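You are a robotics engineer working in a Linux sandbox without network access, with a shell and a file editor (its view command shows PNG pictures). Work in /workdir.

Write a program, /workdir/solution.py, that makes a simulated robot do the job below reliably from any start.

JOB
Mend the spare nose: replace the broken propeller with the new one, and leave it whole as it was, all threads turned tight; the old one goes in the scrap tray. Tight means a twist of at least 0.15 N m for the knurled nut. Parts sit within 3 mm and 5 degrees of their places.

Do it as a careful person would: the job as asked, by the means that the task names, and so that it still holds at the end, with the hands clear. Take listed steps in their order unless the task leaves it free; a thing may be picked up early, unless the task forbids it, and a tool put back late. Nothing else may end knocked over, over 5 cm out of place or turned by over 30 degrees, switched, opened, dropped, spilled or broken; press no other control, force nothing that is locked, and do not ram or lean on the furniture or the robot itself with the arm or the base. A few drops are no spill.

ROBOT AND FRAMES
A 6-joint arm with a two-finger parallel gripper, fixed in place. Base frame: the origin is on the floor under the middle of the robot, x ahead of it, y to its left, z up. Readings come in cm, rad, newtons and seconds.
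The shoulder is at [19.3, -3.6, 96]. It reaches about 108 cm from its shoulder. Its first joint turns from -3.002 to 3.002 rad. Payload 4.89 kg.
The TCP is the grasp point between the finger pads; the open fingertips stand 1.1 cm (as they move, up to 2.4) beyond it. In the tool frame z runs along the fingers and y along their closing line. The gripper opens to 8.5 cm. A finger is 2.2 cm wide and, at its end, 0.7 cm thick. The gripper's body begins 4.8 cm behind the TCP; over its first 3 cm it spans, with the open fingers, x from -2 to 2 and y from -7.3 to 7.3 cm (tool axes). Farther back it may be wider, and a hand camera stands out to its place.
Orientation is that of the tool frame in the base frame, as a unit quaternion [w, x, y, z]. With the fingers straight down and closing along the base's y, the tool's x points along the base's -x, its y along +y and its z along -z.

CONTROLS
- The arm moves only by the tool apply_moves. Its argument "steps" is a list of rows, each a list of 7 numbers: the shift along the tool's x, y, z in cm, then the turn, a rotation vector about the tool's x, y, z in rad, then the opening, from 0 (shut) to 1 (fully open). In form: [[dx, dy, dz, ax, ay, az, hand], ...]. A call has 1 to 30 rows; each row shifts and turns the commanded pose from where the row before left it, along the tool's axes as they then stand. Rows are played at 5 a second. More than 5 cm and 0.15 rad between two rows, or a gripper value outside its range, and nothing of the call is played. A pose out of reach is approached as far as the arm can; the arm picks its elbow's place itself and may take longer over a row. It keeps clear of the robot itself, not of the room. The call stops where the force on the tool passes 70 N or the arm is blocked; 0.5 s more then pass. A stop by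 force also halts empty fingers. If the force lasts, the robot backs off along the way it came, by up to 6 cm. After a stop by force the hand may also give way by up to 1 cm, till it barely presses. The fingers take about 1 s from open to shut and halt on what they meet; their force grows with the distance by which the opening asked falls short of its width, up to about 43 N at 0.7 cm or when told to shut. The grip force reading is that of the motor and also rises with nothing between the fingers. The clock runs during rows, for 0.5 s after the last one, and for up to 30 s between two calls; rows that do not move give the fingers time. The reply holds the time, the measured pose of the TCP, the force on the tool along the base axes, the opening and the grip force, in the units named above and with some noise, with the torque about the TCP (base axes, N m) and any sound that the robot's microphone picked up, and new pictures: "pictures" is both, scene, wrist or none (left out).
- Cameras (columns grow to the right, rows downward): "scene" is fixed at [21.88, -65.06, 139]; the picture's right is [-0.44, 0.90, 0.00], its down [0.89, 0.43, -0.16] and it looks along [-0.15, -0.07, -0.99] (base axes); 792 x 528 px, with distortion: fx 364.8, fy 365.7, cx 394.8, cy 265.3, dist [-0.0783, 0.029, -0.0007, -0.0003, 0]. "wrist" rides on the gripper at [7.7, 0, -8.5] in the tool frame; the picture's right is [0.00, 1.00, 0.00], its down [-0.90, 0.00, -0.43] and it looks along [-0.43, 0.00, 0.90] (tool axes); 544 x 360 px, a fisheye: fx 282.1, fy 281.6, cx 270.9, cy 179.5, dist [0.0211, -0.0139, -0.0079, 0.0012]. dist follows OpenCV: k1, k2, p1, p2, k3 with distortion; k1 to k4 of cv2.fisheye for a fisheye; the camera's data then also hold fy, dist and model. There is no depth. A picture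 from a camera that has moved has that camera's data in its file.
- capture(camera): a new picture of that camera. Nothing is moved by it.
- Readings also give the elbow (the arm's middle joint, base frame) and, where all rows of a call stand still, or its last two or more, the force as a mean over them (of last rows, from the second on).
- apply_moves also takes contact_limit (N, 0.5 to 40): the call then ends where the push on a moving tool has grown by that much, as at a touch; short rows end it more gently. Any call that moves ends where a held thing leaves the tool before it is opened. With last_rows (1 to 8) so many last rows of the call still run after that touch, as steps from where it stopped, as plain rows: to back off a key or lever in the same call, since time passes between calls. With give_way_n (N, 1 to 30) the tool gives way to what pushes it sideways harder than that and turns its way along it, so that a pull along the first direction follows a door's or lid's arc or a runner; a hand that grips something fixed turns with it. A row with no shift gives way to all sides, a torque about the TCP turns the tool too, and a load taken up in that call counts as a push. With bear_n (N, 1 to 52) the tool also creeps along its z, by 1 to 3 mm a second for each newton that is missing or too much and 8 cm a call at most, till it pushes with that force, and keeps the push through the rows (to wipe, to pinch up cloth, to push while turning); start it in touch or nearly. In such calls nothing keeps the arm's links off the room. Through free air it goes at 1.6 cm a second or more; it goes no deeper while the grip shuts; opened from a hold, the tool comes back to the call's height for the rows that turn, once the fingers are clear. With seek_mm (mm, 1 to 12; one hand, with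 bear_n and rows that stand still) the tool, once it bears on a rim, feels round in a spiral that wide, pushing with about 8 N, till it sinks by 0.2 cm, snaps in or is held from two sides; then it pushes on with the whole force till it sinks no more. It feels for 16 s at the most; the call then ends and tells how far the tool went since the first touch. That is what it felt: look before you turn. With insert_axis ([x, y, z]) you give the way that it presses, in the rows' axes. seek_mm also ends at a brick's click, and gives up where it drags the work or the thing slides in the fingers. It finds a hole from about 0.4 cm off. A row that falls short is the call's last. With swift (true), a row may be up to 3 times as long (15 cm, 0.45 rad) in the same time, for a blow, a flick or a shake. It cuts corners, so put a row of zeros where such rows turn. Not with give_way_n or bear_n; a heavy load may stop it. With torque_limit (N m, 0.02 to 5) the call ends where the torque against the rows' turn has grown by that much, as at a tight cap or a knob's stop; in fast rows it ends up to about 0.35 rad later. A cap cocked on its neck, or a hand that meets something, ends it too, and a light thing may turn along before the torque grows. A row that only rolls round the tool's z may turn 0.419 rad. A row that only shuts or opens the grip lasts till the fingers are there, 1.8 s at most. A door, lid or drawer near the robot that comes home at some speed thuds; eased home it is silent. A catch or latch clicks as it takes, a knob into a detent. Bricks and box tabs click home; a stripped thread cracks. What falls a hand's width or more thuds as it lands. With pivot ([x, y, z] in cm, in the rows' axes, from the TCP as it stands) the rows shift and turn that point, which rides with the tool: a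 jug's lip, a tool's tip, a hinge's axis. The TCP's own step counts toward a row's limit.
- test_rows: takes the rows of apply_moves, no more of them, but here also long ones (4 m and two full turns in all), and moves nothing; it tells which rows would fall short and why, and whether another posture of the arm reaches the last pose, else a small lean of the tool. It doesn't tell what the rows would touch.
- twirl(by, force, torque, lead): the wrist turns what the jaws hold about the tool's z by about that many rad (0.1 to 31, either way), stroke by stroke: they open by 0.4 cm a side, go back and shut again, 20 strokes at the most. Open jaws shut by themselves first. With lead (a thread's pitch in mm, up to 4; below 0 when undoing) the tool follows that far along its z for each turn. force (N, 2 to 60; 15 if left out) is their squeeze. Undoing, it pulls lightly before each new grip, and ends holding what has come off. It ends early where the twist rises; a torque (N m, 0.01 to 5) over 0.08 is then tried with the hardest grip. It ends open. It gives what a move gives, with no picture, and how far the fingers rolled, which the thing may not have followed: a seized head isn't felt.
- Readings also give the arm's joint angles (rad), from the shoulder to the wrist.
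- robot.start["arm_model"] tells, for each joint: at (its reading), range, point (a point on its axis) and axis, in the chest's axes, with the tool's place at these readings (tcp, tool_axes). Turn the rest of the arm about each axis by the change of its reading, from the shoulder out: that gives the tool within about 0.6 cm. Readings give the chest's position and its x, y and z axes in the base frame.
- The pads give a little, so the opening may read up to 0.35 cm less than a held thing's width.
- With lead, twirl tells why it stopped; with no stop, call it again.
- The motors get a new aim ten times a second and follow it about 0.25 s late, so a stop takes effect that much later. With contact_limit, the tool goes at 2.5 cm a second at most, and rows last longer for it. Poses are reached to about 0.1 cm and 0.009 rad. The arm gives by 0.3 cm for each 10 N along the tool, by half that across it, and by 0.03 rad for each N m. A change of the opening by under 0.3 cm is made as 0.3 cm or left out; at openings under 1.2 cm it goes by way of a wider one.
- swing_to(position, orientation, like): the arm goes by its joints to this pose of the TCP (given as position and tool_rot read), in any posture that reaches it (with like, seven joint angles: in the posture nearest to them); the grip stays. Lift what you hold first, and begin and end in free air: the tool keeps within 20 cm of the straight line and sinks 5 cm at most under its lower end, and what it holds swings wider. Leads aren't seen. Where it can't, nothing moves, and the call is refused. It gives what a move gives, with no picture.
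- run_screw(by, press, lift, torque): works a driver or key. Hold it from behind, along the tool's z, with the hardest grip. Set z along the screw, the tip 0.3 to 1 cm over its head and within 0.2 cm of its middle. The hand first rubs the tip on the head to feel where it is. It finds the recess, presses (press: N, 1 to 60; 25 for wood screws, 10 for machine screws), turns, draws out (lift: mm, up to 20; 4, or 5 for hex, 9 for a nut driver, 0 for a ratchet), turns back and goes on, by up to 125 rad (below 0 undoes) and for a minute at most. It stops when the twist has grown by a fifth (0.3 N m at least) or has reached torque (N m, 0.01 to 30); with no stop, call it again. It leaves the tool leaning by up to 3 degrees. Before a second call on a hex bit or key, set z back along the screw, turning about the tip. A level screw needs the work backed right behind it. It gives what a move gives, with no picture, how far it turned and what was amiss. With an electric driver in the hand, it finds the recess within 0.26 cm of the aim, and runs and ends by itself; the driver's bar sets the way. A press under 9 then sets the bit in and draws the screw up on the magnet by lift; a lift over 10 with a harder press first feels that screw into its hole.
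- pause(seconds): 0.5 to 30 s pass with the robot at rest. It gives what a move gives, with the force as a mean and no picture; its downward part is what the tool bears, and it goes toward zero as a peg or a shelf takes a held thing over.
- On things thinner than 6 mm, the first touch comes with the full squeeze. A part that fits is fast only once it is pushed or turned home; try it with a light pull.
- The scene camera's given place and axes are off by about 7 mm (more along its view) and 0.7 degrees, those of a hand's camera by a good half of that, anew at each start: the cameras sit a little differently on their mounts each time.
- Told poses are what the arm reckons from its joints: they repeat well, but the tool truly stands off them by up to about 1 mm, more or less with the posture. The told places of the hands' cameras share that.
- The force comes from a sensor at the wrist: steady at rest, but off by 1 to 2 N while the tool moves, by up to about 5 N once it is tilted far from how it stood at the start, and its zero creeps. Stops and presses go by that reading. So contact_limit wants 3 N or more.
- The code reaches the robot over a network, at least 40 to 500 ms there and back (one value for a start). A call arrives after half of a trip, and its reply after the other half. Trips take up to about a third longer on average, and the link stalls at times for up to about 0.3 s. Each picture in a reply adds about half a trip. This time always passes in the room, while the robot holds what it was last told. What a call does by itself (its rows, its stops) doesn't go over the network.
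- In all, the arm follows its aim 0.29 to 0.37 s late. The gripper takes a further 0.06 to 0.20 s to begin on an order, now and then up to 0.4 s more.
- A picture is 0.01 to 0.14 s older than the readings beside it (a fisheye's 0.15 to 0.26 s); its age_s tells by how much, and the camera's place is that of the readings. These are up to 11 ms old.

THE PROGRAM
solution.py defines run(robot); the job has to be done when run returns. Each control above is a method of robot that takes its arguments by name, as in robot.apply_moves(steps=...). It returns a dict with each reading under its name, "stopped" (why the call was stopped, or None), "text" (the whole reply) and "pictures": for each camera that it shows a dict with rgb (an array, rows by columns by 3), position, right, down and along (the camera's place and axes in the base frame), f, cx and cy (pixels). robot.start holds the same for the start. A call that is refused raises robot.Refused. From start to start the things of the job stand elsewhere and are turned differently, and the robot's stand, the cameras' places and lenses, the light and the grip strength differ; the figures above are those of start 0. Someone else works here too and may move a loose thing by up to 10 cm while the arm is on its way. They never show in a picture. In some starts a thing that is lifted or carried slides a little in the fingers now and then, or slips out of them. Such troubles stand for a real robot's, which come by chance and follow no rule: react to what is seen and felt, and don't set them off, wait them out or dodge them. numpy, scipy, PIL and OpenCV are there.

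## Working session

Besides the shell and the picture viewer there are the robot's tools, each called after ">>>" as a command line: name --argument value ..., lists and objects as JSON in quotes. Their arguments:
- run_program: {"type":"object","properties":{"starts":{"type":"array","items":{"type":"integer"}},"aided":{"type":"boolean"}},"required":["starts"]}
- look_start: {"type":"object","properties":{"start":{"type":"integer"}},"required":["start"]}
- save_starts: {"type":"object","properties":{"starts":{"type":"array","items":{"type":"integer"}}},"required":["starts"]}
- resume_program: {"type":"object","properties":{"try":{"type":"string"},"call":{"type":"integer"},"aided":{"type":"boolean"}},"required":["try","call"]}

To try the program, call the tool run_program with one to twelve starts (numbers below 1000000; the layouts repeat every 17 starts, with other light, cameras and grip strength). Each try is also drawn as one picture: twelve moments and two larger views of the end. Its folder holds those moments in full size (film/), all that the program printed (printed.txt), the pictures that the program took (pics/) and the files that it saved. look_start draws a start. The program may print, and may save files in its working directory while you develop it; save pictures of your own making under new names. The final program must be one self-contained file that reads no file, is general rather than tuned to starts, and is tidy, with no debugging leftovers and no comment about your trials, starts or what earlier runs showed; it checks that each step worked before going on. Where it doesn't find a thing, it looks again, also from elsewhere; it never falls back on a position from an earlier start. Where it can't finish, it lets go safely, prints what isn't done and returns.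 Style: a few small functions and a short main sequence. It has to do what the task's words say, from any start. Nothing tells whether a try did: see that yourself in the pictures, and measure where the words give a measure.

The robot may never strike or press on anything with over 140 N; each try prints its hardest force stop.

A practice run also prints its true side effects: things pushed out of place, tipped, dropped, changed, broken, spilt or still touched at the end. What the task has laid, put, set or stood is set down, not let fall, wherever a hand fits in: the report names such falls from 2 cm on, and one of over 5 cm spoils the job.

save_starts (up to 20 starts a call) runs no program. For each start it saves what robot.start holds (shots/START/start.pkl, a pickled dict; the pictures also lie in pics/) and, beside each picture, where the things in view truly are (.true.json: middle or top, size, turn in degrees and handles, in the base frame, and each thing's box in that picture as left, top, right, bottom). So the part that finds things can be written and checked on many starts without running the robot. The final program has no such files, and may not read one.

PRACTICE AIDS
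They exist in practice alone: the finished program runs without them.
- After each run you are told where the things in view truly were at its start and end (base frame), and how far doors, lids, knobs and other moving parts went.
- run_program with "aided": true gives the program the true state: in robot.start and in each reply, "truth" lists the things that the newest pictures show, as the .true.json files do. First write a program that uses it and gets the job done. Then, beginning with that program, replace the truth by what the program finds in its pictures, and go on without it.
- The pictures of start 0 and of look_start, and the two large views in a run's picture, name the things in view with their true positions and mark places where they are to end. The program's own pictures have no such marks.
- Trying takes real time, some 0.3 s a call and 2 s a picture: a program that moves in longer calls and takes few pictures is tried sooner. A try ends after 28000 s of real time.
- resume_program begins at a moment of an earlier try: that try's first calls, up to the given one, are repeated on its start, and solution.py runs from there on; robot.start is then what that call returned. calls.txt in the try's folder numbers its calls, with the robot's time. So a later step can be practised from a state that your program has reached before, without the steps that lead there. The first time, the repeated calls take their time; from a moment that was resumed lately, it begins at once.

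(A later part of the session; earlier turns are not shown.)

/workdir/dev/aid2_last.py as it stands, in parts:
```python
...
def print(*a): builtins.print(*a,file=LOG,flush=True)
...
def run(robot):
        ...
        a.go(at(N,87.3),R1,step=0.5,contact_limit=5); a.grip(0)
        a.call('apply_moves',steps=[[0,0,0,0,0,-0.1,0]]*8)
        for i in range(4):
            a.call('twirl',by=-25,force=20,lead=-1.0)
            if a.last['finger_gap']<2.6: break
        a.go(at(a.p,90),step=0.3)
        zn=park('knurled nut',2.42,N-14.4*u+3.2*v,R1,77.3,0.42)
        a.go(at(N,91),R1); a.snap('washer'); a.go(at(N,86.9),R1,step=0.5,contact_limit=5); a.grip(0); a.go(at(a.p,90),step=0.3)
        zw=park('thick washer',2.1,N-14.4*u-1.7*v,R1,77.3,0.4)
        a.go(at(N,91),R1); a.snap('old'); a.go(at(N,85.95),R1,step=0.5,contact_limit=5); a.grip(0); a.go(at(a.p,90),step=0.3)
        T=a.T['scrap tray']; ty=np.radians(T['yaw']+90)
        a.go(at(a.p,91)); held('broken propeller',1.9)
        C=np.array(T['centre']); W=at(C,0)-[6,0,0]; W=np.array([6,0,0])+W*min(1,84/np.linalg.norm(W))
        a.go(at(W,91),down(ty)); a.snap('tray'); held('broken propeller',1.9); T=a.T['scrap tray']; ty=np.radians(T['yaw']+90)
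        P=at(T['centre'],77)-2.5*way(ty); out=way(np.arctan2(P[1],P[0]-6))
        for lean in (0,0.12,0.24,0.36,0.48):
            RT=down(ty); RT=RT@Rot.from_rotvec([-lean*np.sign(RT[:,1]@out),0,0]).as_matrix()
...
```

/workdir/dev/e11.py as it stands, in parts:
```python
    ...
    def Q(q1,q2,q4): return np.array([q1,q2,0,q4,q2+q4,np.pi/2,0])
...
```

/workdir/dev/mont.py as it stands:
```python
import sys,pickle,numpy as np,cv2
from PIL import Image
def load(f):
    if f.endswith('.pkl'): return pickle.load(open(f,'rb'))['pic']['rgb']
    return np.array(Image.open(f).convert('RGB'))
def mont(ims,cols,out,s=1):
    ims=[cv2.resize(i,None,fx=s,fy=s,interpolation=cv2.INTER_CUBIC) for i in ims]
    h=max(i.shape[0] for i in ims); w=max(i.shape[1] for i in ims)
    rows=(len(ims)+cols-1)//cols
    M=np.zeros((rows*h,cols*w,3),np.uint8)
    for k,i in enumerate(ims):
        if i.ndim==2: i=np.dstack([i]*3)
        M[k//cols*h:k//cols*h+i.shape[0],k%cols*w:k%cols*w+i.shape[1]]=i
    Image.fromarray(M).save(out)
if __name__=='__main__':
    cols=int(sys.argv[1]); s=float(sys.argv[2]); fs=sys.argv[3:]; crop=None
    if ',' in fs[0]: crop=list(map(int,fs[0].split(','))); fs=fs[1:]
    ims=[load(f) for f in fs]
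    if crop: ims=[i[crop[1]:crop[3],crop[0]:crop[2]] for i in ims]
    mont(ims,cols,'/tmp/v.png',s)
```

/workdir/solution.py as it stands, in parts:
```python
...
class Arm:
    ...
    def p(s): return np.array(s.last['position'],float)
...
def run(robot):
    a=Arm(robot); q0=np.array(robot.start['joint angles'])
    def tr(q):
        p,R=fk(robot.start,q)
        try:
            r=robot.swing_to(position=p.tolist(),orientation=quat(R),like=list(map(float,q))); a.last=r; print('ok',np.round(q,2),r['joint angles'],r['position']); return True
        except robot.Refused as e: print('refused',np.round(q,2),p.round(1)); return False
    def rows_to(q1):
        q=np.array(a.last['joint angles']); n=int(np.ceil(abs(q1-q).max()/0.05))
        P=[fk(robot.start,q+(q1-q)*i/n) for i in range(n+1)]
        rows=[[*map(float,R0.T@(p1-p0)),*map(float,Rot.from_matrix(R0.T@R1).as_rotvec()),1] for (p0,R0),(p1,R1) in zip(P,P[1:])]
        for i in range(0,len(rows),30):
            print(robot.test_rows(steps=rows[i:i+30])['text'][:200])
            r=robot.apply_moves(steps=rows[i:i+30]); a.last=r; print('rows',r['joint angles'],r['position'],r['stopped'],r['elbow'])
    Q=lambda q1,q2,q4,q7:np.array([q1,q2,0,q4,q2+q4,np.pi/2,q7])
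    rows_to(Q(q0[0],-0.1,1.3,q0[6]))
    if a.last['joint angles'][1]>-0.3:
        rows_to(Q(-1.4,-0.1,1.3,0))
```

>>> run_program --starts '[10]' --aided true

```text
start 10: the program ran to its end; ended at 2 s after 2 calls; force stops 0; side effects: none; picture: runs/017_start10/film.png
truly, at the start (base frame, cm): new propeller middle [34.6, -57.2, 76.5], turned -45.0 degrees; spinner cone middle [27.5, -71.4, 86.8], turned -135.0 degrees; broken propeller middle [26.5, -72.3, 83.9], turned -135.0 degrees; scrap tray top [9.9, -75.3, 74.4], turned -144.0 degrees
truly, at the end (base frame, cm): new propeller middle [34.6, -57.2, 76.5], turned -45.0 degrees; spinner cone middle [27.5, -71.4, 86.8], turned -135.0 degrees; broken propeller middle [26.5, -72.3, 83.9], turned -135.0 degrees; scrap tray top [9.9, -75.3, 74.4], turned -144.0 degrees
would fall short: row 4, 5, 6, 7, 8, 9, 10, 11, 12, 13, 14, 15, 16, 17, 18, 19, 20, 21, 22, 23, 24, 25, 26, 27, 28 (row 4: the arm would meet the robot's body; short by 3.2 cm and 0.0 rad; another pos
rows [1.515, -1.267, 0.0, 1.243, -0.023, 1.571, 1.517] [-9.09, -30.7, 123.69] None [3.1, -40.49, 108.71]
```

```bash
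cd /workdir; ls runs/014_start10/film runs/017_start10/film; cat runs/014_start10/calls.txt | cut -c1-250 | head; python3 dev/mont.py 3 0.6 runs/014_start10/film/0[0-5]*.png 2>&1 | tail -1
```

```text
runs/014_start10/film:
00_0s.png
01_0s.png
02_7s.png
03_7s.png
04_7s.png
05_7s.png
06_13s.png
07_13s.png
08_13s.png
09_13s.png
10_17s.png
11_17s.png

runs/017_start10/film:
00_0s.png
01_0s.png
02_0s.png
03_0s.png
04_0s.png
05_0s.png
06_2s.png
07_2s.png
08_2s.png
09_2s.png
10_2s.png
11_2s.png
1 4.5 s swing_to
2 7.1 s swing_to
3 8.8 s swing_to
4 11.4 s swing_to
5 13.2 s swing_to
6 14.9 s swing_to
7 17.3 s swing_to
```

View /workdir/runs/014_start10/film.png

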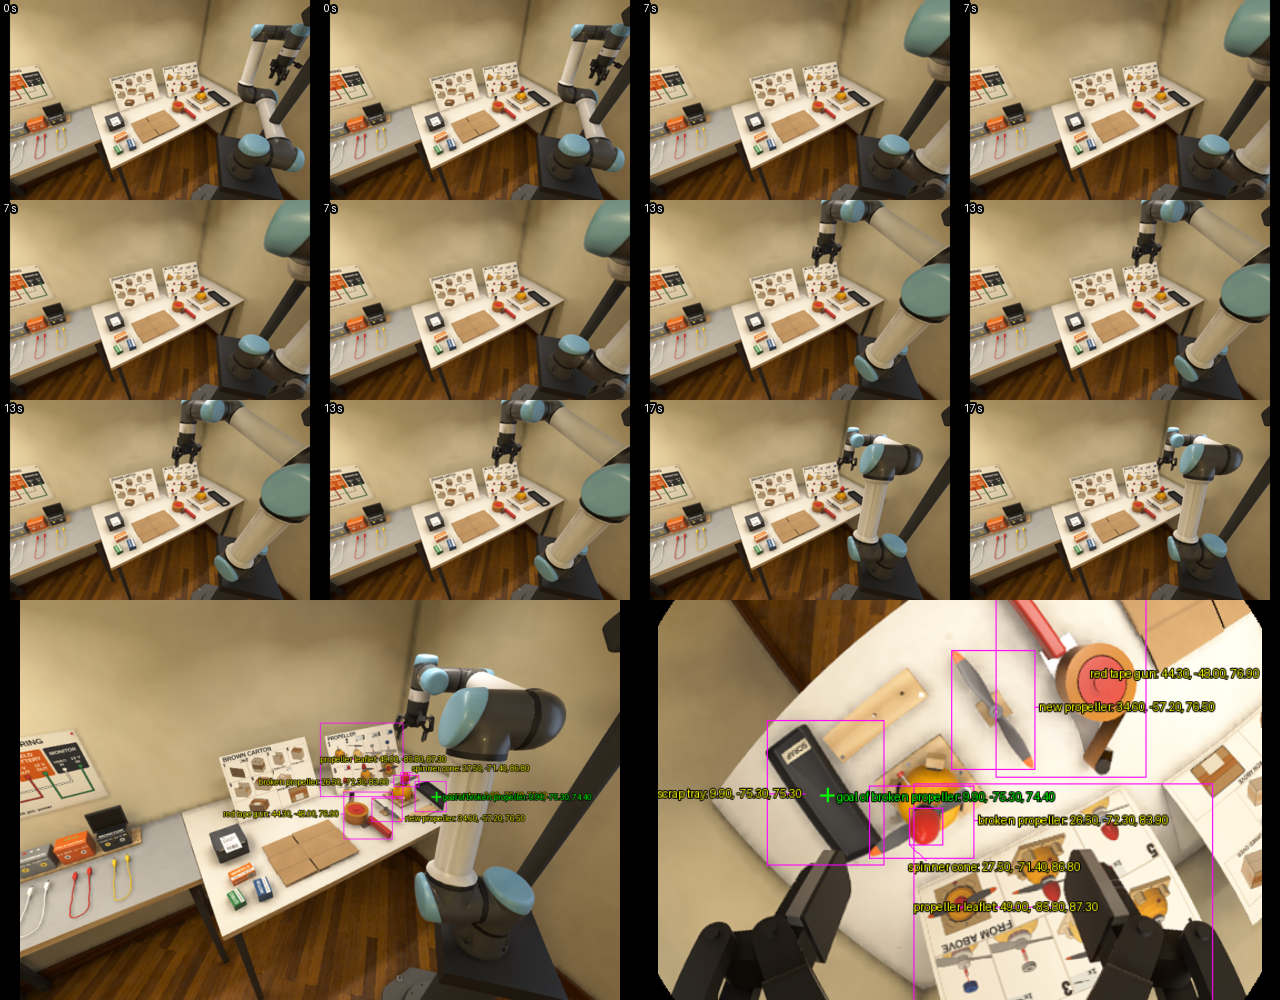

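```bash
cd /workdir; python3 - <<'E'
src=open('solution.py').read()
src=src[:src.index("    rows_to(Q(q0[0],-0.1,1.3,q0[6]))")]
src+='''    print(q0)
    for q1 in (1.517,1.9,2.3):
      for q2,q4 in ((-0.1,1.3),(-0.4,1.3),(-0.2,0.9)):
        for q7 in (0,1.517):
            if tr(Q(q1,q2,q4,q7)):
                if not any(tr(q0) for _ in range(3)): return
'''
src=src.replace("print('ok',np.round(q,2),r['joint angles'],r['position'])","print('ok',np.round(q,1)[[0,1,3,6]],round(r['joint angles'][1],1))").replace("print('refused',np.round(q,2),p.round(1))","print('NO',np.round(q,1)[[0,1,3,6]])")
open('solution.py','w').write(src)
E
```

```text
(no output)
```

>>> run_program --starts '[10]' --aided true

```text
start 10: the program ran to its end; ended at 7 s after 5 calls; force stops 0; side effects: none; picture: runs/018_start10/film.png
truly, at the start (base frame, cm): new propeller middle [34.6, -57.2, 76.5], turned -45.0 degrees; spinner cone middle [27.5, -71.4, 86.8], turned -135.0 degrees; broken propeller middle [26.5, -72.3, 83.9], turned -135.0 degrees; scrap tray top [9.9, -75.3, 74.4], turned -144.0 degrees
truly, at the end (base frame, cm): new propeller middle [34.6, -57.2, 76.5], turned -45.0 degrees; spinner cone middle [27.5, -71.4, 86.8], turned -135.0 degrees; broken propeller middle [26.5, -72.3, 83.9], turned -135.0 degrees; scrap tray top [9.9, -75.3, 74.4], turned -144.0 degrees
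[ 1.517 -1.401  0.     1.234 -0.168  1.571  1.517]
NO [ 1.5 -0.1  1.3  0. ]
ok [ 1.5 -0.1  1.3  1.5] -0.1
NO [ 1.5 -1.4  1.2  1.5]
NO [ 1.5 -1.4  1.2  1.5]
NO [ 1.5 -1.4  1.2  1.5]
```

```bash
cd /workdir; mkdir -p src; cat > src/a_vision.py <<'E'
"""Mend the spare nose: cone, nut, washer and broken propeller off; new propeller, washer, nut and cone on.

Lengths are in cm, angles in rad, places in the base frame.
"""
import re
from collections import namedtuple

import cv2
import numpy as np
from scipy.optimize import least_squares
from scipy.spatial.transform import Rotation

# width: across the grip; seat: underside below the shaft's tip; hold: fingertips above the underside
Part = namedtuple("Part", "name width height seat hold")
CONE = Part("spinner cone", 3.95, 4.6, 2.5, 0.6)
NUT = Part("knurled nut", 2.4, 1.0, 1.9, 0.1)
WASHER = Part("washer", 2.08, 0.7, 2.6, 0.1)
OLD = Part("broken propeller", 1.9, 1.0, 3.6, 0.15)
NEW = Part("new propeller", 1.9, 1.0, 3.6, 0.15)
BLADE = 9.0                                   # hub to the middle of an orange tip
NOSE_HEIGHT = 13.0                            # bench to the shaft's tip
USUAL_BENCH = 75.0                            # only aims the first look
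TRAY, RACK = (24.0, 8.5, 2.6), (17.0, 5.2, 0.8)
# hue from, hue to (degrees), saturation from, saturation to, least value
COLOURS = {"red": (-18, 10.5, 0.55, 1, 0.15), "orange": (11, 27, 0.52, 1, 0.35), "yellow": (30, 52, 0.8, 1, 0.3),
           "blue": (-170, -120, 0.4, 1, 0.08), "wood": (22, 52, 0.28, 0.7, 0.4)}
UP = np.array([0.0, 0.0, 1.0])


class Trouble(Exception):
    """A step did not come out as it should."""


# ---------------------------------------------------------------- geometry

def way(angle):
    return np.array([np.cos(angle), np.sin(angle), 0.0])


def bearing(vector):
    return np.arctan2(vector[1], vector[0])


def wrap(angle, period=2 * np.pi):
    return (angle + period / 2) % period - period / 2


def at(point, z):
    return np.array([point[0], point[1], z], float)


def apart(a, b):
    return np.hypot(a[0] - b[0], a[1] - b[1])


def turn(vector):
    return Rotation.from_rotvec(vector).as_matrix()


def down(heading, lean=0.0, toward=0.0):
    """Fingers down, camera looking along the heading; the wrist leans by `lean` to the bearing `toward`."""
    return turn(lean * way(toward + np.pi / 2)) @ turn(heading * UP) @ np.diag([-1.0, 1.0, -1.0])


def fingertips(gap):
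    """How far the fingertips stand beyond the TCP."""
    return np.interp(gap, [0, 2.1, 3.6, 5.3, 8.5], [2.43, 2.4, 2.29, 2.04, 1.1])


# ---------------------------------------------------------------- seeing

class View:
    """One picture with its camera; `mount` corrects the camera's told place and axes."""

    def __init__(self, picture, mount=np.zeros(6)):
        self.rgb = picture["rgb"]
        self.lens = np.array([[picture["f"], 0, picture["cx"]],
                              [0, picture.get("fy", picture["f"]), picture["cy"]], [0, 0, 1.0]])
        self.dist = np.array(picture.get("dist", np.zeros(5)), float)
        self.model = cv2.fisheye if picture.get("model") == "fisheye" else cv2
        axes = np.array([picture["right"], picture["down"], picture["along"]], float).T
        self.told = np.array(picture["position"], float), Rotation.from_matrix(axes).as_matrix()
        self.remount(mount)

    def remount(self, mount):
        self.eye = self.told[0] + self.told[1] @ mount[:3]
        self.axes = self.told[1] @ turn(mount[3:])

    def rays(self, pixels):
        flat = self.model.undistortPoints(np.array(pixels, float).reshape(-1, 1, 2), self.lens, self.dist)[:, 0]
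        rays = np.c_[flat, np.ones(len(flat))] @ self.axes.T
        return rays / np.linalg.norm(rays, axis=1, keepdims=True)

    def pixels(self, points):
        local = (np.reshape(points, (-1, 1, 3)) - self.eye) @ self.axes
        local[..., 2] = np.maximum(local[..., 2], 0.01)
        pixels = self.model.projectPoints(local, np.zeros(3), np.zeros(3), self.lens, self.dist)[0]
        return pixels.reshape(*np.shape(points)[:-1], 2).astype(np.float32)

    def on_level(self, pixels, z):
        rays = self.rays(pixels)
        return self.eye + rays * (z - self.eye[2]) / np.minimum(rays[:, 2:], -0.01)

    def sample(self, points, image=None):
        """The picture, or a map of its size, at a 2-D array of points."""
        image = self.rgb if image is None else image
        return cv2.remap(image.astype(np.float32), self.pixels(points), None, cv2.INTER_LINEAR)

    def mask(self, colour):
        hue, saturation, value = cv2.split(hsv(cv2.GaussianBlur(self.rgb, (0, 0), 0.6)))
        hue = wrap(hue, 360)
        if colour == "black":
            return (value < 0.38 * np.percentile(value, 80)) & (value * saturation < 0.09)
        first, last, pale, full, dark = COLOURS[colour]
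        return (first < hue) & (hue < last) & (pale < saturation) & (saturation <= full) & (value > dark)


def hsv(rgb):
    return cv2.cvtColor(np.float32(rgb) / 255, cv2.COLOR_RGB2HSV)


def grid(centre, half, step):
    """Level square of points round the centre: rows run with y, columns with x."""
    x, y = np.meshgrid(*[np.arange(-int(half / step), int(half / step) + 1) * step] * 2)
    return centre + np.dstack([x, y, 0 * x])


def meet(views, points):
    """Where the lines of sight to these points meet, and by how much they miss each other."""
    rays = [(p - v.eye) / np.linalg.norm(p - v.eye) for v, p in zip(views, points)]
    across = [np.eye(3) - np.outer(ray, ray) for ray in rays]
    point = np.linalg.solve(sum(across) + 1e-9 * np.eye(3), sum(a @ v.eye for a, v in zip(across, views)))
    return point, max(np.linalg.norm(a @ (point - v.eye)) for a, v in zip(across, views))


def calibrate(views):
    """The wrist camera's mount that brings the features shared by these views onto their epipolar lines."""
    sift = cv2.SIFT_create(contrastThreshold=0.02, enable_precise_upscale=True)
    features = [sift.detectAndCompute(cv2.cvtColor(v.rgb, cv2.COLOR_RGB2GRAY), None) for v in views]
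    pairs = []
    for i, j in zip(*np.triu_indices(len(views), 1)):
        (keys_i, marks_i), (keys_j, marks_j) = features[i], features[j]
        matches = cv2.BFMatcher().knnMatch(marks_i, marks_j, k=2) if min(len(keys_i), len(keys_j)) > 1 else []
        pixels = np.array([keys_i[m.queryIdx].pt + keys_j[m.trainIdx].pt
                           for m, other in matches if m.distance < 0.7 * other.distance]).reshape(-1, 4)
        pixels = pixels[np.linalg.norm(pixels[:, :2] - pixels[:, 2:], axis=1) > 3]   # not the fingers
        if len(pixels):
            a, b = views[i], views[j]
            pairs.append((a, b, a.rays(pixels[:, :2]) @ a.axes, b.rays(pixels[:, 2:]) @ b.axes))

    def errors(mount):
        for view in views:
            view.remount(mount)
        found = [np.zeros(0)]
        for a, b, rays_a, rays_b in pairs:
            rays_a, rays_b = rays_a @ a.axes.T, rays_b @ b.axes.T
            normal_a, normal_b = np.cross(a.eye - b.eye, rays_a), np.cross(a.eye - b.eye, rays_b)
            found.append(a.lens[0, 0] * (normal_a * rays_b).sum(1) / np.sqrt((normal_a ** 2 + normal_b ** 2).sum(1)))
        return np.concatenate(found)

    mount = np.zeros(6)
    for limit, scale in ((12, 2), (2, 0.4), (1, 0.3)):
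        good = abs(errors(mount)) < limit
        mount = least_squares(lambda m: np.r_[errors(m)[good], 0.5 * m[:3], 20 * m[3:]], mount,
                              loss="cauchy", f_scale=scale, x_scale=[1, 1, 1, 0.03, 0.03, 0.03]).x
    if (abs(errors(mount)) < 1).sum() < 100:
        raise Trouble("too little in the pictures to check the camera")
    return mount


def blobs(view, colour, z, least, most):
    """Middles of the compact patches of a colour whose area, taken at height z, lies within the bounds."""
    mask = cv2.morphologyEx(np.uint8(view.mask(colour)), cv2.MORPH_OPEN, np.ones((2, 2), np.uint8), anchor=(0, 0))
    found = []
    for outline in cv2.findContours(np.roll(mask, (1, 1), (0, 1)), cv2.RETR_EXTERNAL, cv2.CHAIN_APPROX_SIMPLE)[0]:
        hull = cv2.convexHull(outline)
        moments = cv2.moments(hull)
        if moments["m00"] > 4 and cv2.contourArea(outline) > 0.6 * moments["m00"]:
            point = view.on_level([moments["m10"] / moments["m00"], moments["m01"] / moments["m00"]], z)[0]
            pixels = moments["m00"] + cv2.arcLength(hull, True) / 2
            if least < pixels * (np.linalg.norm(point - view.eye) / view.lens[0, 0]) ** 2 < most:
                found.append(point)
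    return found
E
python3 - <<'E'
s=open('/workdir/src/a_vision.py').read()
s=s.replace('''    mask = cv2.morphologyEx(np.uint8(view.mask(colour)), cv2.MORPH_OPEN, np.ones((2, 2), np.uint8), anchor=(0, 0))
''','''    mask = cv2.medianBlur(np.uint8(view.mask(colour)), 3)
''').replace("np.roll(mask, (1, 1), (0, 1))","mask")
s+='''

def noses(view, z):
    """Cone-sized red patches, taken at height z, that have a yellow dome under them; likeliest first."""
    red, yellow = view.mask("red"), view.mask("yellow")
    found = []
    for point in blobs(view, "red", z, 6, 24):
        dome = grid(point - 7.5 * UP, 3, 0.25)
        found.append((view.sample(dome, yellow).sum() / (view.sample(dome, ~red).sum() + 1), point))
    return [point for share, point in sorted(found, key=lambda f: -f[0]) if share > 0.15]


def rings(view, centre, half, step=0.06):
    """Middles of washer-like rings (grey face, round rim, round hole) on the centre's level; clearest first."""
    points = grid(centre, half + 1.5, step)
    image = cv2.GaussianBlur(view.sample(points), (0, 0), 0.05 / step)
    along_y, along_x = np.gradient(np.log(image + 20), step, axis=(0, 1))
    score = np.zeros(image.shape[:2], np.float32)
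    for x, y, _ in map(way, np.arange(12) * np.pi / 12):
        edge = np.sqrt(np.minimum(np.linalg.norm(x * along_x + y * along_y, axis=2), 2)).astype(np.float32)
        for radius, weight in ((1.05, 2), (-1.05, 2), (0.3, 1), (-0.3, 1), (0.68, -2), (-0.68, -2)):
            shift = np.array([[1, 0, -radius * x / step], [0, 1, -radius * y / step]])
            score += weight / 72 * cv2.warpAffine(edge, shift, edge.shape[::-1])
    face = hsv(cv2.blur(image, (int(1.4 / step),) * 2))
    score *= (face[..., 1] < 0.36) & (face[..., 2] > 0.25)
    peaks = np.argwhere((score > 0.3) & (score == cv2.dilate(score, np.ones((int(2 / step),) * 2))))
    return [(score[tuple(p)],points[tuple(p)]) for p in sorted(peaks, key=lambda p: -score[tuple(p)])]
'''
open('/workdir/src/a_vision.py','w').write(s)
E
cat > dev/t.py <<'E'
import sys,glob,pickle,json,time
sys.path.insert(0,'/workdir/dev'); sys.path.insert(0,'/workdir/src')
from a_vision import *
from mont import mont
np.set_printoptions(precision=2,suppress=True,linewidth=170)
RUNS=['015_start1','015_start2','015_start3','015_start4','016_start15','016_start6','016_start5','016_start7','016_start8','016_start9','016_start11']
M=pickle.load(open('/workdir/dev/mounts.pkl','rb'))
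def L(f,m=None):
    d=pickle.load(open(f,'rb')); v=View(d['pic'],np.zeros(6) if m is None else m); v.d=d; v.T={t['name']:t for t in d.get('truth') or []}; return v
def views(s,pat): return [L(f,M[s]) for f in sorted(glob.glob(f'/workdir/runs/{s}/{pat}.pkl'))]
E
python3 - <<'E'
exec(open('/workdir/dev/t.py').read())
for s in range(17):
    st=pickle.load(open(f'shots/{s}/start.pkl','rb')); v=View(st['pictures']['scene'])
    T=json.load(open(glob.glob(f'shots/{s}/pics/*scene*.true.json')[0]))['things']; c=np.array([t for t in T if t['name']=='spinner cone'][0]['centre'])
    print(s,[(p-c)[:2].round(1).tolist() for p in noses(v,86.8)], len(blobs(v,'red',86.8,6,24)))
for s in RUNS:
    vs=views(s,'0[1-7]*'); c=np.array(vs[0].T['spinner cone']['centre'])
    print(s,[len(noses(v,86.8)) for v in vs],end=' ')
    p,miss=meet(vs[5:7],[noses(v,86.8)[0] for v in vs[5:7]]); print(p-c,round(miss,2),end=' ')
    tips=[min(blobs(v,'orange',83.9,0.4,3),key=lambda q:abs(apart(q,c)-9)) for v in vs[5:7]]
    t,miss=meet(vs[5:7],tips); print('tip',round(apart(t,p),2),t[2].round(2),round(np.degrees(bearing(t-p)),1),[len(blobs(v,'orange',83.9,0.4,3)) for v in vs[5:7]], (calibrate(vs)-M[s]).round(2)[:3])
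E
```

```text
0 [[0.3, -0.5], [13.8, -17.8]] 3
1 [[0.4, 0.8], [17.8, -11.8]] 2
2 [[-2.9, 3.2]] 2
3 [[1.3, 0.0]] 1
4 [[-0.8, 0.9]] 1
5 [[-0.3, -0.5]] 1
6 [] 0
7 [[0.9, -0.1]] 3
8 [[-1.9, 4.3]] 2
9 [[0.2, 0.1]] 1
10 [[0.5, 2.6]] 2
11 [[-0.2, 0.4], [8.3, -17.6]] 2
12 [[-0.4, -0.0], [16.9, -4.0]] 4
13 [[0.2, 0.9]] 2
14 [[-0.5, -1.1]] 4
15 [[-0.4, -0.1]] 1
16 [[-1.1, -0.7]] 1
015_start1 [1, 1, 1, 1, 1, 1, 1] [ 0.09 -0.09 -1.  ] 0.03 tip 9.17 83.96 -135.3 [3, 1] [ 0.01 -0.01 -0.  ]
015_start2 [1, 1, 1, 1, 1, 1, 1] [ 0.06  0.04 -0.86] 0.03 tip 9.06 84.05 -90.1 [8, 2] [ 0.02 -0.01 -0.  ]
015_start3 [1, 1, 1, 1, 1, 1, 1] [ 0.08 -0.06 -0.9 ] 0.02 tip 9.15 84.0 -135.4 [2, 1] [-0.03  0.01  0.01]
015_start4 [1, 1, 1, 1, 1, 1, 1] [ 0.02  0.16 -1.03] 0.01 tip 9.09 83.87 -90.0 [5, 1] [-0.01 -0.02  0.03]
016_start15 [1, 1, 1, 1, 1, 1, 1] [ 0.02 -0.09 -0.89] 0.01 tip 9.12 84.04 -135.1 [4, 2] [-0.01  0.02 -0.05]
016_start6 [1, 1, 1, 1, 1, 1, 1] [-0.04  0.09 -0.94] 0.03 tip 9.14 83.94 -135.2 [5, 3] [ 0.04 -0.01 -0.01]
016_start5 [1, 1, 1, 1, 1, 1, 1] [ 0.15  0.07 -0.76] 0.0 tip 9.17 83.99 -135.2 [6, 2] [-0.02  0.    0.  ]
016_start7 [1, 1, 1, 1, 1, 1, 1] [-0.03  0.06 -0.93] 0.01 tip 9.1 83.94 -90.3 [5, 2] [-0.02  0.01 -0.03]
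016_start8 [1, 1, 1, 1, 1, 1, 1] [-0.06  0.03 -0.89] 0.03 tip 9.09 84.14 -90.1 [4, 5] [ 0.01 -0.01  0.03]
016_start9 [1, 1, 1, 1, 1, 1, 1] [ 0.06 -0.05 -0.87] 0.02 tip 9.06 84.03 -135.4 [6, 2] [-0.04 -0.   -0.02]
016_start11 [1, 1, 1, 1, 1, 1, 1] [-0.16  0.08 -0.84] 0.01 tip 9.21 83.98 -135.0 [2, 1] [-0.02 -0.    0.01]
```

```bash
cd /workdir; python3 - <<'E'
exec(open('/workdir/dev/t.py').read())
for s in range(17):
    st=pickle.load(open(f'shots/{s}/start.pkl','rb')); v=View(st['pictures']['scene'])
    T=json.load(open(glob.glob(f'shots/{s}/pics/*scene*.true.json')[0]))['things']; c=np.array([t for t in T if t['name']=='spinner cone'][0]['centre'])
    red, yellow = v.mask("red"), v.mask("yellow"); out=[]
    for p in blobs(v,'red',86.8,4,60):
        dome = grid(p - 7.5 * UP, 3, 0.25); sh=v.sample(dome, yellow).sum() / (v.sample(dome, ~red).sum() + 1)
        area=[a for a in np.arange(4,60,1) if any(np.allclose(p,q) for q in blobs(v,'red',86.8,a,a+1))][0]
        if sh>0.05: out.append((round(apart(p,c)),int(area),round(float(sh),2)))
    x,y=v.pixels(c).round().astype(int)
    print(s,out,np.median(hsv(v.rgb[y-2:y+3,x-2:x+3]).reshape(-1,3),0))
E
```

```text
0 [(22, 7, 0.31), (1, 10, 0.56)] [5.29 0.85 0.79]
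1 [(21, 7, 0.21), (1, 12, 0.57)] [4.43 0.8  0.82]
2 [(4, 15, 0.99)] [7.43 0.7  0.53]
3 [(20, 5, 0.15), (1, 13, 0.47)] [4.25 0.79 0.64]
4 [(22, 4, 0.07), (1, 21, 0.84)] [5.65 0.85 0.61]
5 [(1, 10, 0.6), (19, 4, 0.37)] [4.38 0.84 0.65]
6 [(2, 25, 0.53)] [8.28 0.75 0.61]
7 [(1, 9, 0.58), (24, 4, 0.35)] [5.66 0.81 0.62]
8 [(5, 16, 0.99)] [5.04 0.72 0.65]
9 [(0, 12, 0.49), (22, 5, 0.19)] [4.89 0.78 0.69]
10 [(3, 16, 0.97)] [5.6  0.79 0.91]
11 [(19, 7, 0.23), (0, 13, 0.52)] [5.24 0.85 0.58]
12 [(17, 14, 0.41), (0, 19, 0.57)] [5.31 0.82 0.54]
13 [(1, 10, 0.52)] [4.8  0.81 0.61]
14 [(1, 20, 1.0)] [5.58 0.83 0.57]
15 [(0, 11, 0.65), (25, 5, 0.32)] [5.17 0.82 0.82]
16 [(1, 14, 0.72), (14, 5, 0.4)] [5.12 0.83 0.79]
```

```bash
cd /workdir; python3 - <<'E'
s=open('/workdir/src/a_vision.py').read()
a=s.index('        hull = cv2.convexHull(outline)'); b=s.index('    return found\n',a)
s=s[:a]+'''        hull = cv2.convexHull(outline)
        if cv2.contourArea(outline) > max(4, 0.6 * cv2.contourArea(hull)):
            moments = cv2.moments(hull)
            point = view.on_level([moments["m10"] / moments["m00"], moments["m01"] / moments["m00"]], z)[0]
            slant = (view.eye[2] - z) / np.linalg.norm(view.eye - point)
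            if least < slant * cv2.contourArea(np.float32(view.on_level(hull, z)[:, :2])) < most:
                found.append(point)
'''+s[b:]
s=s.replace('"red": (-18, 10.5,','"red": (-18, 11.5,').replace('"orange": (11, 27','"orange": (11.5, 27')
open('/workdir/src/a_vision.py','w').write(s)
exec(open('/workdir/dev/t.py').read())
def area(v,col,z,c):
    for a in np.arange(0.1,30,0.1 if col!='red' else 0.5):
        if any(apart(q,c)<(6 if v.model is cv2 else 1.5) for q in blobs(v,col,z,0,a)): return round(a,1)
out=[]
for s in range(17):
    st=pickle.load(open(f'shots/{s}/start.pkl','rb')); v=View(st['pictures']['scene'])
    T=json.load(open(glob.glob(f'shots/{s}/pics/*scene*.true.json')[0]))['things']; c=np.array([t for t in T if t['name']=='spinner cone'][0]['centre'])
    out.append([round(apart(p,c)) for p in noses(v,86.5)])
print(out)
for s in RUNS[4:10]:
    vs=views(s,'0[17]*'); c=np.array(vs[0].T['spinner cone']['centre'])
    print(s,'cone',[area(v,'red',85.9,c) for v in vs],end=' ')
    fs=views(s,'*far')
    n=fs[0].T['new propeller']; t=np.array(n['centre'])+9.1*way(np.radians(n['yaw']))
    print('tips',area(vs[0],'orange',76.5,t),area(fs[0],'orange',76.5,t),'nut',area(fs[2],'blue',75.3,fs[2].T['knurled nut']['centre']),end=' ')
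    print('err nut',[ (p-fs[2].T['knurled nut']['centre'])[:2] for p in blobs(fs[2],'blue',75.3,2,8)])
    w=np.array(fs[1].T['thick washer']['centre']); t0=time.time()
    for v in (fs[1],fs[0]): print('    ring',[(round(float(a),2),(p-w)[:2]) for a,p in rings(v,at(w,75.5),4)],end='')
    t0=time.time()
    print(' wide',[(round(float(a),2),(p-w)[:2].round()) for a,p in rings(fs[1],at(w,74.7),25,0.1)][:4],'over',[(round(float(a),2),(p-w)[:2].round()) for a,p in rings(vs[0],at(w,74.7),25,0.1)][:3],round(time.time()-t0,1))
E
```

```text
[[1], [1], [4], [1], [1], [1], [2], [1], [4], [0], [2], [0], [0], [1], [2], [0], [1]]
016_start15 cone [np.float64(12.1), np.float64(12.6)] tips 1.3 1.3 nut 3.8 err nut [array([-0.15, -0.19])]
    ring [(1.01, array([-0.06, -0.06])), (0.41, array([4.26, 2.34])), (0.39, array([2.16, 2.7 ])), (0.37, array([-0.72, -4.38])), (0.34, array([4.26, 4.38])), (0.34, array([2.16, 4.2 ]))]    ring [(0.97, array([ 0.  , -0.12])), (0.44, array([4.2 , 4.26])), (0.4, array([2.04, 2.88])), (0.39, array([4.26, 2.28])), (0.38, array([2.28, 4.14])), (0.35, array([-0.78,  4.14])), (0.32, array([-2.88,  2.88]))] wide [(0.97, array([-0., -0.])), (0.65, array([-10., -17.])), (0.64, array([ -4., -20.])), (0.58, array([ 15., -15.]))] over [(0.79, array([19.,  5.])), (0.68, array([-10., -17.])), (0.56, array([-12., -16.]))] 0.6
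016_start6 cone [np.float64(12.1), np.float64(12.6)] tips 1.3 1.3 nut 3.8 err nut [array([-0.17,  0.04])]
    ring [(0.98, array([-0.06,  0.18])), (0.43, array([2.4 , 2.94])), (0.38, array([4.38, 4.5 ])), (0.33, array([-0.9 , -4.44])), (0.3, array([-5.1, -0.9]))]    ring [(0.94, array([-0.12,  0.12])), (0.46, array([4.38, 4.44])), (0.44, array([2.88, 2.4 ])), (0.39, array([2.16, 4.26])), (0.38, array([-0.66, -4.32])), (0.38, array([4.32, 2.64])), (0.35, array([-2.16,  4.32])), (0.31, array([-4.02, -0.24])), (0.3, array([-3.66,  3.42]))] wide [(0.97, array([  1., -19.])), (0.96, array([-0.,  0.])), (0.59, array([ -4., -10.])), (0.57, array([ -2., -13.]))] over [(0.77, array([19.,  5.])), (0.73, array([ -5., -16.])), (0.61, array([ -2., -12.]))] 0.5
016_start5 cone [np.float64(11.6), np.float64(12.6)] tips 1.2 1.3 nut 3.9 err nut [array([ 0.14, -0.06])]
    ring [(0.99, array([0.06, 0.  ])), (0.41, array([2.76, 2.64])), (0.39, array([4.38, 2.22])), (0.36, array([-0.24, -4.08])), (0.35, array([4.92, 4.26]))]    ring [(0.94, array([0.24, 0.12])), (0.43, array([2.4 , 3.24])), (0.41, array([4.32, 4.74])), (0.39, array([4.38, 2.46])), (0.36, array([ 0.06, -3.78])), (0.34, array([-1.92,  3.  ])), (0.32, array([0.36, 4.38])), (0.31, array([-4.32, -0.6 ])), (0.31, array([-3.84,  1.86]))] wide [(0.96, array([-0., -0.])), (0.63, array([-14., -22.])), (0.59, array([ 8., -5.])), (0.59, array([ -2., -11.]))] over [(0.81, array([19.,  5.])), (0.73, array([-14., -22.])), (0.56, array([-14., -20.]))] 0.6
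016_start7 cone [np.float64(11.6), np.float64(12.6)] tips 1.0 1.0 nut 3.8 err nut [array([-0.11, -0.05])]
    ring [(0.94, array([-0.06,  0.  ])), (0.4, array([0.  , 3.48])), (0.35, array([ 2.58, -3.3 ])), (0.34, array([ 0.12, -1.26])), (0.3, array([-2.82, -4.38]))]    ring [(0.98, array([0.06, 0.12])), (0.47, array([0.06, 1.38])), (0.39, array([-0.36,  3.6 ])), (0.38, array([ 0.3 , -1.14])), (0.38, array([1.32, 5.04])), (0.37, array([-1.38,  5.16])), (0.32, array([-4.2 ,  2.28])), (0.32, array([ 2.7 , -2.94]))] wide [(0.95, array([  1., -17.])), (0.91, array([ 0., -0.])), (0.66, array([  5., -10.])), (0.56, array([9., 2.]))] over [(0.83, array([10., 17.])), (0.7, array([ -5., -19.])), (0.58, array([ -5., -17.]))] 0.6
016_start8 cone [np.float64(12.1), np.float64(13.1)] tips 1.1 1.2 nut 3.6 err nut [array([-0.09, -0.15])]
    ring [(0.9, array([-0.12,  0.  ])), (0.39, array([-0.06,  3.48])), (0.34, array([ 2.58, -3.54]))]    ring [(0.97, array([-0.06, -0.06])), (0.45, array([-0.48,  1.14])), (0.4, array([-0.06,  3.3 ])), (0.34, array([-4.26,  4.44])), (0.32, array([ 2.76, -3.96]))] wide [(0.9, array([-0., -0.])), (0.65, array([  4., -22.])), (0.63, array([  4., -23.])), (0.58, array([21., -2.]))] over [(0.68, array([10., 17.])), (0.68, array([  4., -22.])), (0.54, array([  4., -20.]))] 0.6
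016_start9 cone [np.float64(12.1), np.float64(12.6)] tips 1.2 1.2 nut 3.8 err nut [array([-0.13, -0.11])]
    ring [(0.96, array([-0.06, -0.06])), (0.48, array([2.46, 2.22])), (0.4, array([3.96, 2.28])), (0.39, array([4.38, 4.26])), (0.36, array([-0.42, -4.02])), (0.35, array([2.1 , 4.14]))]    ring [(0.93, array([ 0.18, -0.06])), (0.43, array([4.26, 4.44])), (0.4, array([2.34, 2.58])), (0.39, array([2.22, 3.96])), (0.39, array([4.38, 2.4 ])), (0.35, array([-0.84,  3.96])), (0.34, array([-4.38,  1.86])), (0.32, array([-5.04, -1.14])), (0.32, array([-3.48, -0.18])), (0.3, array([ 0.06, -3.66]))] wide [(0.95, array([-11., -15.])), (0.94, array([-0., -0.])), (0.64, array([-16., -13.])), (0.63, array([-17., -10.]))] over [(0.8, array([19.,  5.])), (0.68, array([-16., -13.])), (0.54, array([25., 14.]))] 0.6
```

```bash
cd /workdir; python3 - <<'E'
s=open('/workdir/src/a_vision.py').read()
s=s[:s.index('def rings(')]
s=s.replace('''        self.rgb = picture["rgb"]
''','''        self.rgb = picture["rgb"]
        self.white = np.percentile(self.rgb.max(2), 80) / 255
''')
a=s.index('        if colour == "black":'); b=s.index('\n\ndef hsv')
s=s[:a]+'''        if colour == "black":
            return (value < 0.4 * self.white) & (value * saturation < 0.09)
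        first, last, pale, dark = COLOURS[colour]
        if colour == "wood":
            pale += np.percentile(saturation[value > 0.7 * self.white], 30)
        return (first < hue) & (hue < last) & (saturation > pale) & (value > dark * self.white)
'''+s[b:]
a=s.index('# hue from'); b=s.index('UP = ')
s=s[:a]+'''# hue from, hue to (degrees), least saturation (wood: over the bench's), least brightness
COLOURS = {"red": (-18, 11.5, 0.55, 0.2), "orange": (11.5, 27, 0.52, 0.4), "yellow": (30, 52, 0.8, 0.35),
           "blue": (-170, -120, 0.4, 0.1), "wood": (22, 55, 0.12, 0.55)}
'''+s[b:]
s=s.replace("BLADE = 9.0 ","BLADE = 9.1 ")
s+='''def washers(view, centre, half):
    """Middles of light grey rings with a round rim and a round hole, on the centre's level; clearest first."""
    step = max(0.04, half / 300)
    points = grid(centre, half + 1.5, step)
    image = cv2.GaussianBlur(view.sample(points), (0, 0), 0.05 / step)
    along_y, along_x = np.gradient(np.log(image + 20), step, axis=(0, 1))
    score = np.zeros(image.shape[:2], np.float32)
    for x, y, _ in way(np.arange(12) * np.pi / 12):
        edge = np.float32(np.minimum(np.linalg.norm(x * along_x + y * along_y, axis=2), 3)) ** 0.5
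        for radius, weight in ((1.05, 2), (-1.05, 2), (0.3, 1), (-0.3, 1), (0.68, -2), (-0.68, -2)):
            shift = np.array([[1, 0, -radius * x / step], [0, 1, -radius * y / step]])
            score += weight / 72 * cv2.warpAffine(edge, shift, edge.shape[::-1])
    face = hsv(cv2.blur(image, (int(1.4 / step),) * 2))
    score *= (face[..., 1] < 0.36) & (face[..., 2] > 0.5 * view.white)
    peaks = (score > 0.5) & (score == cv2.dilate(score, np.ones((int(2 / step),) * 2)))
    return [(score[p], points[p], face[p]/[1,1,view.white]) for p in sorted(map(tuple, np.argwhere(peaks)), key=lambda p: -score[p])]


def blade(view, tip):
    """The way in which grey blades run from an orange tip, or None."""
    angles = np.radians(np.arange(360))
    lines = tip + way(angles)[:, None] * np.arange(2.5, 15, 0.25)[:, None]
    middle, left, right = (view.sample(lines + side * way(angles + np.pi / 2)[:, None]) for side in (0, 1.4, -1.4))
    contrast = np.minimum(*(abs(np.log((middle + 10) / (flank + 10))).max(2) for flank in (left, right)))
    _, saturation, value = cv2.split(hsv(middle))
    grey = (saturation < 0.35) & (0.15 * view.white < value) & (value < 0.75 * view.white)
    score = gaussian_filter1d((np.minimum(contrast / 0.3, 1) * grey).mean(1), 1.5, mode="wrap")
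    return score.max(), way(angles[score.argmax()])


def rectangle(views, colour, size, centre, half, step=0.25):
    """Middle and direction of the best match for a flat box of this colour and size, or None."""
    points = grid(centre, half + size[0] / 2, step)
    votes, seen = 0, 1e-3
    for view in views:
        votes = votes + view.sample(points, view.clear * (2.0 * view.mask(colour) - 1))
        seen = seen + view.sample(points, view.clear)
    around, matches = grid(np.zeros(3), size[0] / 2 + 3, step), []
    for angle in np.radians(np.arange(0, 180, 1.5)):
        out = np.maximum(abs(around @ way(angle)) - size[0] / 2, abs(around @ way(angle + np.pi / 2)) - size[1] / 2)
        inside = np.clip(0.5 - out / step, 0, 1)
        border = (out < 1.5) * (1 - inside)
        score = cv2.filter2D(votes / seen, -1, inside / inside.sum() - border / border.sum(), borderType=0)
        matches.append((score.max() / 2, points.reshape(-1, 3)[score.argmax()], angle))
    score, middle, angle = max(matches, key=lambda match: match[0])
    return score, middle, angle
'''
s=s.replace('''    return np.array([np.cos(angle), np.sin(angle), 0.0])''','''    return np.stack([np.cos(angle), np.sin(angle), 0.0 * angle], -1)''')
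s=s.replace("from scipy.optimize","from scipy.ndimage import gaussian_filter1d\nfrom scipy.optimize")
s=s.replace('''        self.lens =''','''        self.clear = np.ones(self.rgb.shape[:2])                   # what the hand does not hide
        self.clear[int(0.57 * len(self.clear)):] = 0
        self.lens =''')
open('/workdir/src/a_vision.py','w').write(s)
exec(open('/workdir/dev/t.py').read())
for s in RUNS:
    vs=views(s,'0[1-7]*'); T=vs[0].T; c=np.array(T['spinner cone']['centre']); h=np.radians(T['broken propeller']['yaw']+90); u,w=way(h),way(h+np.pi/2)
    t0=time.time(); sc,p,a=rectangle(vs[:4],'wood',RACK,at(c,74.8),20); print(s[9:],'rack %.2f %.2f %.2f %.1f'%(sc,(p-c)@u,(p-c)@w,np.degrees(wrap(a-h-np.pi/2,np.pi))),end=' ')
    tr=[v.T['scrap tray'] for v in vs if 'scrap tray' in v.T][0]
    sc,p,a=rectangle(vs[:4],'black',TRAY,at(c,75.6),35); print('tray %.2f'%sc,(p-tr['top'])[:2],'%.1f'%np.degrees(wrap(a-np.radians(tr['yaw']+90),np.pi)),round(time.time()-t0,1),end=' ')
    print('blades',sorted([(round(float(blade(vs[0],q)[0]),2),int((q-c)@u),int((q-c)@w)) for q in blobs(vs[0],'orange',76,0.4,3)],reverse=True)[:5])
    for v in views(s,'*intray')+views(s,'*bare')+views(s,'*far')[:2]+views(s,'*lost')[:1]:
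        o=v.T.get('broken propeller')
        if o: print('      ',[(round(float(b[0]),2),round(np.degrees(wrap(bearing(-b[1])-np.radians(o['yaw']))))) for q in blobs(v,'orange',75,0.4,3) if apart(q,o['centre'])<9 for b in [blade(v,q)]],end='')
    fs=views(s,'*far')
    if len(fs)>1: print(' W',[(round(float(a),2),f[1:]) for a,p,f in washers(fs[1],at(c-14*u,75.3),25)][:2],end='')
    print()
E
```

```text
1 rack 0.93 -14.32 -0.18 0.0 Traceback (most recent call last):
  File "<stdin>", line 79, in <module>
KeyError: 'top'
```

```bash
cd /workdir; cat > /tmp/t1.py <<'E'
exec(open('/workdir/dev/t.py').read())
for s in RUNS:
    vs=views(s,'0[1-7]*'); T=vs[0].T; c=np.array(T['spinner cone']['centre']); h=np.radians(T['broken propeller']['yaw']+90); u,w=way(h),way(h+np.pi/2)
    t0=time.time(); sc,p,a=rectangle(vs[:4],'wood',RACK,at(c,74.8),20); print(s[9:],'rack %.2f %.2f %.2f %.1f'%(sc,(p-c)@u,(p-c)@w,np.degrees(wrap(a-h-np.pi/2,np.pi))),end=' ')
    tr=[v.T['scrap tray'] for v in vs if 'scrap tray' in v.T][0]
    sc,p,a=rectangle(vs[:4],'black',TRAY,at(c,75.6),35); print('tray %.2f'%sc,(p-tr['centre'])[:2],'%.1f'%np.degrees(wrap(a-np.radians(tr['yaw']+90),np.pi)),round(time.time()-t0,1),end=' ')
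    print('blades',sorted([(round(float(blade(vs[0],q)[0]),2),int((q-c)@u),int((q-c)@w)) for q in blobs(vs[0],'orange',76,0.4,3)],reverse=True)[:5])
    for v in views(s,'*intray')+views(s,'*bare')+views(s,'*far')[:2]+views(s,'*lost')[:1]:
        o=v.T.get('broken propeller')
        if o: print('   ',[(round(float(b[0]),2),round(np.degrees(wrap(bearing(-b[1])-np.radians(o['yaw']))))) for q in blobs(v,'orange',75,0.4,3) if apart(q,o['centre'])<9 for b in [blade(v,q)]],end='')
    fs=views(s,'*far')
    if len(fs)>1: print(' W',[(round(float(a),2),f[1:]) for a,p,f in washers(fs[1],at(c-14*u,75.3),25)][:2],end='')
    print()
E
python3 /tmp/t1.py
```

```text
1 rack 0.93 -14.32 -0.18 0.0 tray 0.69 [-0.05 -0.3 ] 0.0 1.3 blades [(0.91, 4, 15), (0.9, -14, 15), (0.52, 1, -2), (0.46, 3, -12)]
    []    [(0.81, 0)]    [(0.68, -118)] W [(1.05, array([0.11, 0.66])), (0.81, array([0.19, 0.82]))]
2 rack 0.93 -14.50 -0.00 0.0 Traceback (most recent call last):
  File "/tmp/t1.py", line 6, in <module>
    sc,p,a=rectangle(vs[:4],'black',TRAY,at(c,75.6),35); print('tray %.2f'%sc,(p-tr['centre'])[:2],'%.1f'%np.degrees(wrap(a-np.radians(tr['yaw']+90),np.pi)),round(time.time()-t0,1),end=' ')
                                                                                 ~~^^^^^^^^^^
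KeyError: 'centre'
```

```bash
cd /workdir; sed -i "s/(p-tr\['centre'\])/(p-tr.get('centre',tr.get('top')))/" /tmp/t1.py; python3 /tmp/t1.py
```

```text
1 rack 0.93 -14.32 -0.18 0.0 tray 0.69 [-0.05 -0.3 ] 0.0 1.3 blades [(0.91, 4, 15), (0.9, -14, 15), (0.52, 1, -2), (0.46, 3, -12)]
    []    [(0.81, 0)]    [(0.68, -118)] W [(1.05, array([0.11, 0.66])), (0.81, array([0.19, 0.82]))]
2 rack 0.93 -14.50 -0.00 0.0 tray 0.66 [0.25 0.  ] -1.5 1.5 blades [(0.9, 4, 15), (0.87, -14, 15), (0.47, 2, -13), (0.4, 1, -3), (0.14, 26, 43)]
    []    [(0.61, 1)]    []
3 rack 0.93 -14.32 0.18 0.0 tray 0.65 [-0.25 -0.1 ] 1.0 1.5 blades [(0.92, 4, 14), (0.91, -13, 15), (0.72, 2, -13)]

4 rack 0.94 -14.50 -0.00 0.0 tray 0.73 [0.1  0.05] -0.5 1.5 blades [(0.92, 4, 15), (0.92, -14, 15), (0.48, 2, -12), (0.45, -1, 24), (0.34, -5, 0)]
    []    [(0.77, 0)]    [] W [(1.12, array([0.16, 0.67])), (0.78, array([0.25, 0.77]))]
15 rack 0.93 -14.32 -0.18 0.0 tray 0.72 [-0.  -0.5] -0.5 1.4 blades [(0.92, 4, 14), (0.91, -14, 14), (0.64, 2, -13), (0.45, 26, -12), (0.33, -5, -1)]
    [(0.64, 0)]    []    [(0.85, 1)]    [] W [(1.11, array([0.25, 0.62])), (0.77, array([0.28, 0.56]))]
6 rack 0.93 -14.67 -0.18 0.0 tray 0.71 [-0.1 -0.1] -0.5 1.4 blades [(0.92, 4, 14), (0.92, -14, 15), (0.56, -1, 24), (0.44, 2, -13), (0.42, 1, -3)]
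    [(0.72, 0)]    [(0.59, 0)]    [(0.88, 1)]    [] W [(1.12, array([0.21, 0.64])), (0.71, array([0.26, 0.5 ]))]
5 rack 0.94 -14.50 -0.00 0.0 tray 0.64 [-0.15  0.  ] 0.5 1.4 blades [(0.92, 4, 15), (0.91, -14, 15), (0.63, 3, -12), (0.57, 0, 24), (0.16, 26, 43)]
    [(0.51, 0)]    [(0.65, 2)]    [(0.58, -27)]    [(0.55, -55)] W [(1.07, array([0.18, 0.63])), (0.77, array([0.22, 0.66]))]
7 rack 0.96 -14.50 -0.00 0.0 tray 0.71 [-0.1  -0.15] 0.0 1.6 blades [(0.92, 4, 14), (0.9, -14, 14), (0.84, 2, -12), (0.32, 30, -14)]
    [(0.54, 1)]    [(0.59, 68)]    [(0.83, -1)]    [(0.64, 0)] W [(1.03, array([0.18, 0.61])), (0.62, array([0.34, 0.83]))]
8 rack 0.94 -14.50 -0.00 0.0 tray 0.70 [ 0.2 -0.3] 0.5 1.5 blades [(0.94, -14, 15), (0.93, 4, 15), (0.65, 9, 23), (0.61, 7, 25), (0.48, 2, -13)]
    [(0.67, 1)]    []    [(0.83, 1)]    [(0.6, -26)] W [(0.95, array([0.17, 0.62])), (0.75, array([0.2 , 0.66]))]
9 rack 0.93 -14.32 -0.18 0.0 tray 0.71 [-0.05 -0.05] 0.0 1.5 blades [(0.91, 4, 14), (0.9, -13, 14), (0.52, 2, -12), (0.39, 1, -3)]
    [(0.64, -1)]    [(0.53, -23)]    [(0.7, -1)]    [(0.58, 0)] W [(1.05, array([0.21, 0.65])), (0.74, array([0.25, 0.58]))]
11 rack 0.94 -14.67 -0.18 0.0 tray 0.68 [-0.15 -0.15] -0.5 1.5 blades [(0.91, 4, 15), (0.91, -14, 14), (0.82, 2, -12), (0.47, 1, -3)]
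    []
```

```bash
cd /workdir; python3 - <<'E'
exec(open('/workdir/dev/t.py').read())
ims=[]
for s in ['015_start1','016_start5','016_start7','016_start9']:
    fs=views(s,'*far')
    for v in views(s,'*intray')+fs[:1]:
        ims.append(v.rgb)
    v=fs[1]; c=np.array(views(s,'01*')[0].T['spinner cone']['centre']); im=v.rgb.copy()
    for a,p,f in washers(v,at(c,75.3),25):
        x,y=v.pixels(p).astype(int); cv2.circle(im,(int(x),int(y)),16,(0,255,0),1); cv2.putText(im,'%.2f'%a,(int(x)+16,int(y)),0,.4,(0,255,0))
    ims.append(im)
mont(ims,3,'/tmp/v.png')
E
```

```text
(no output)
```

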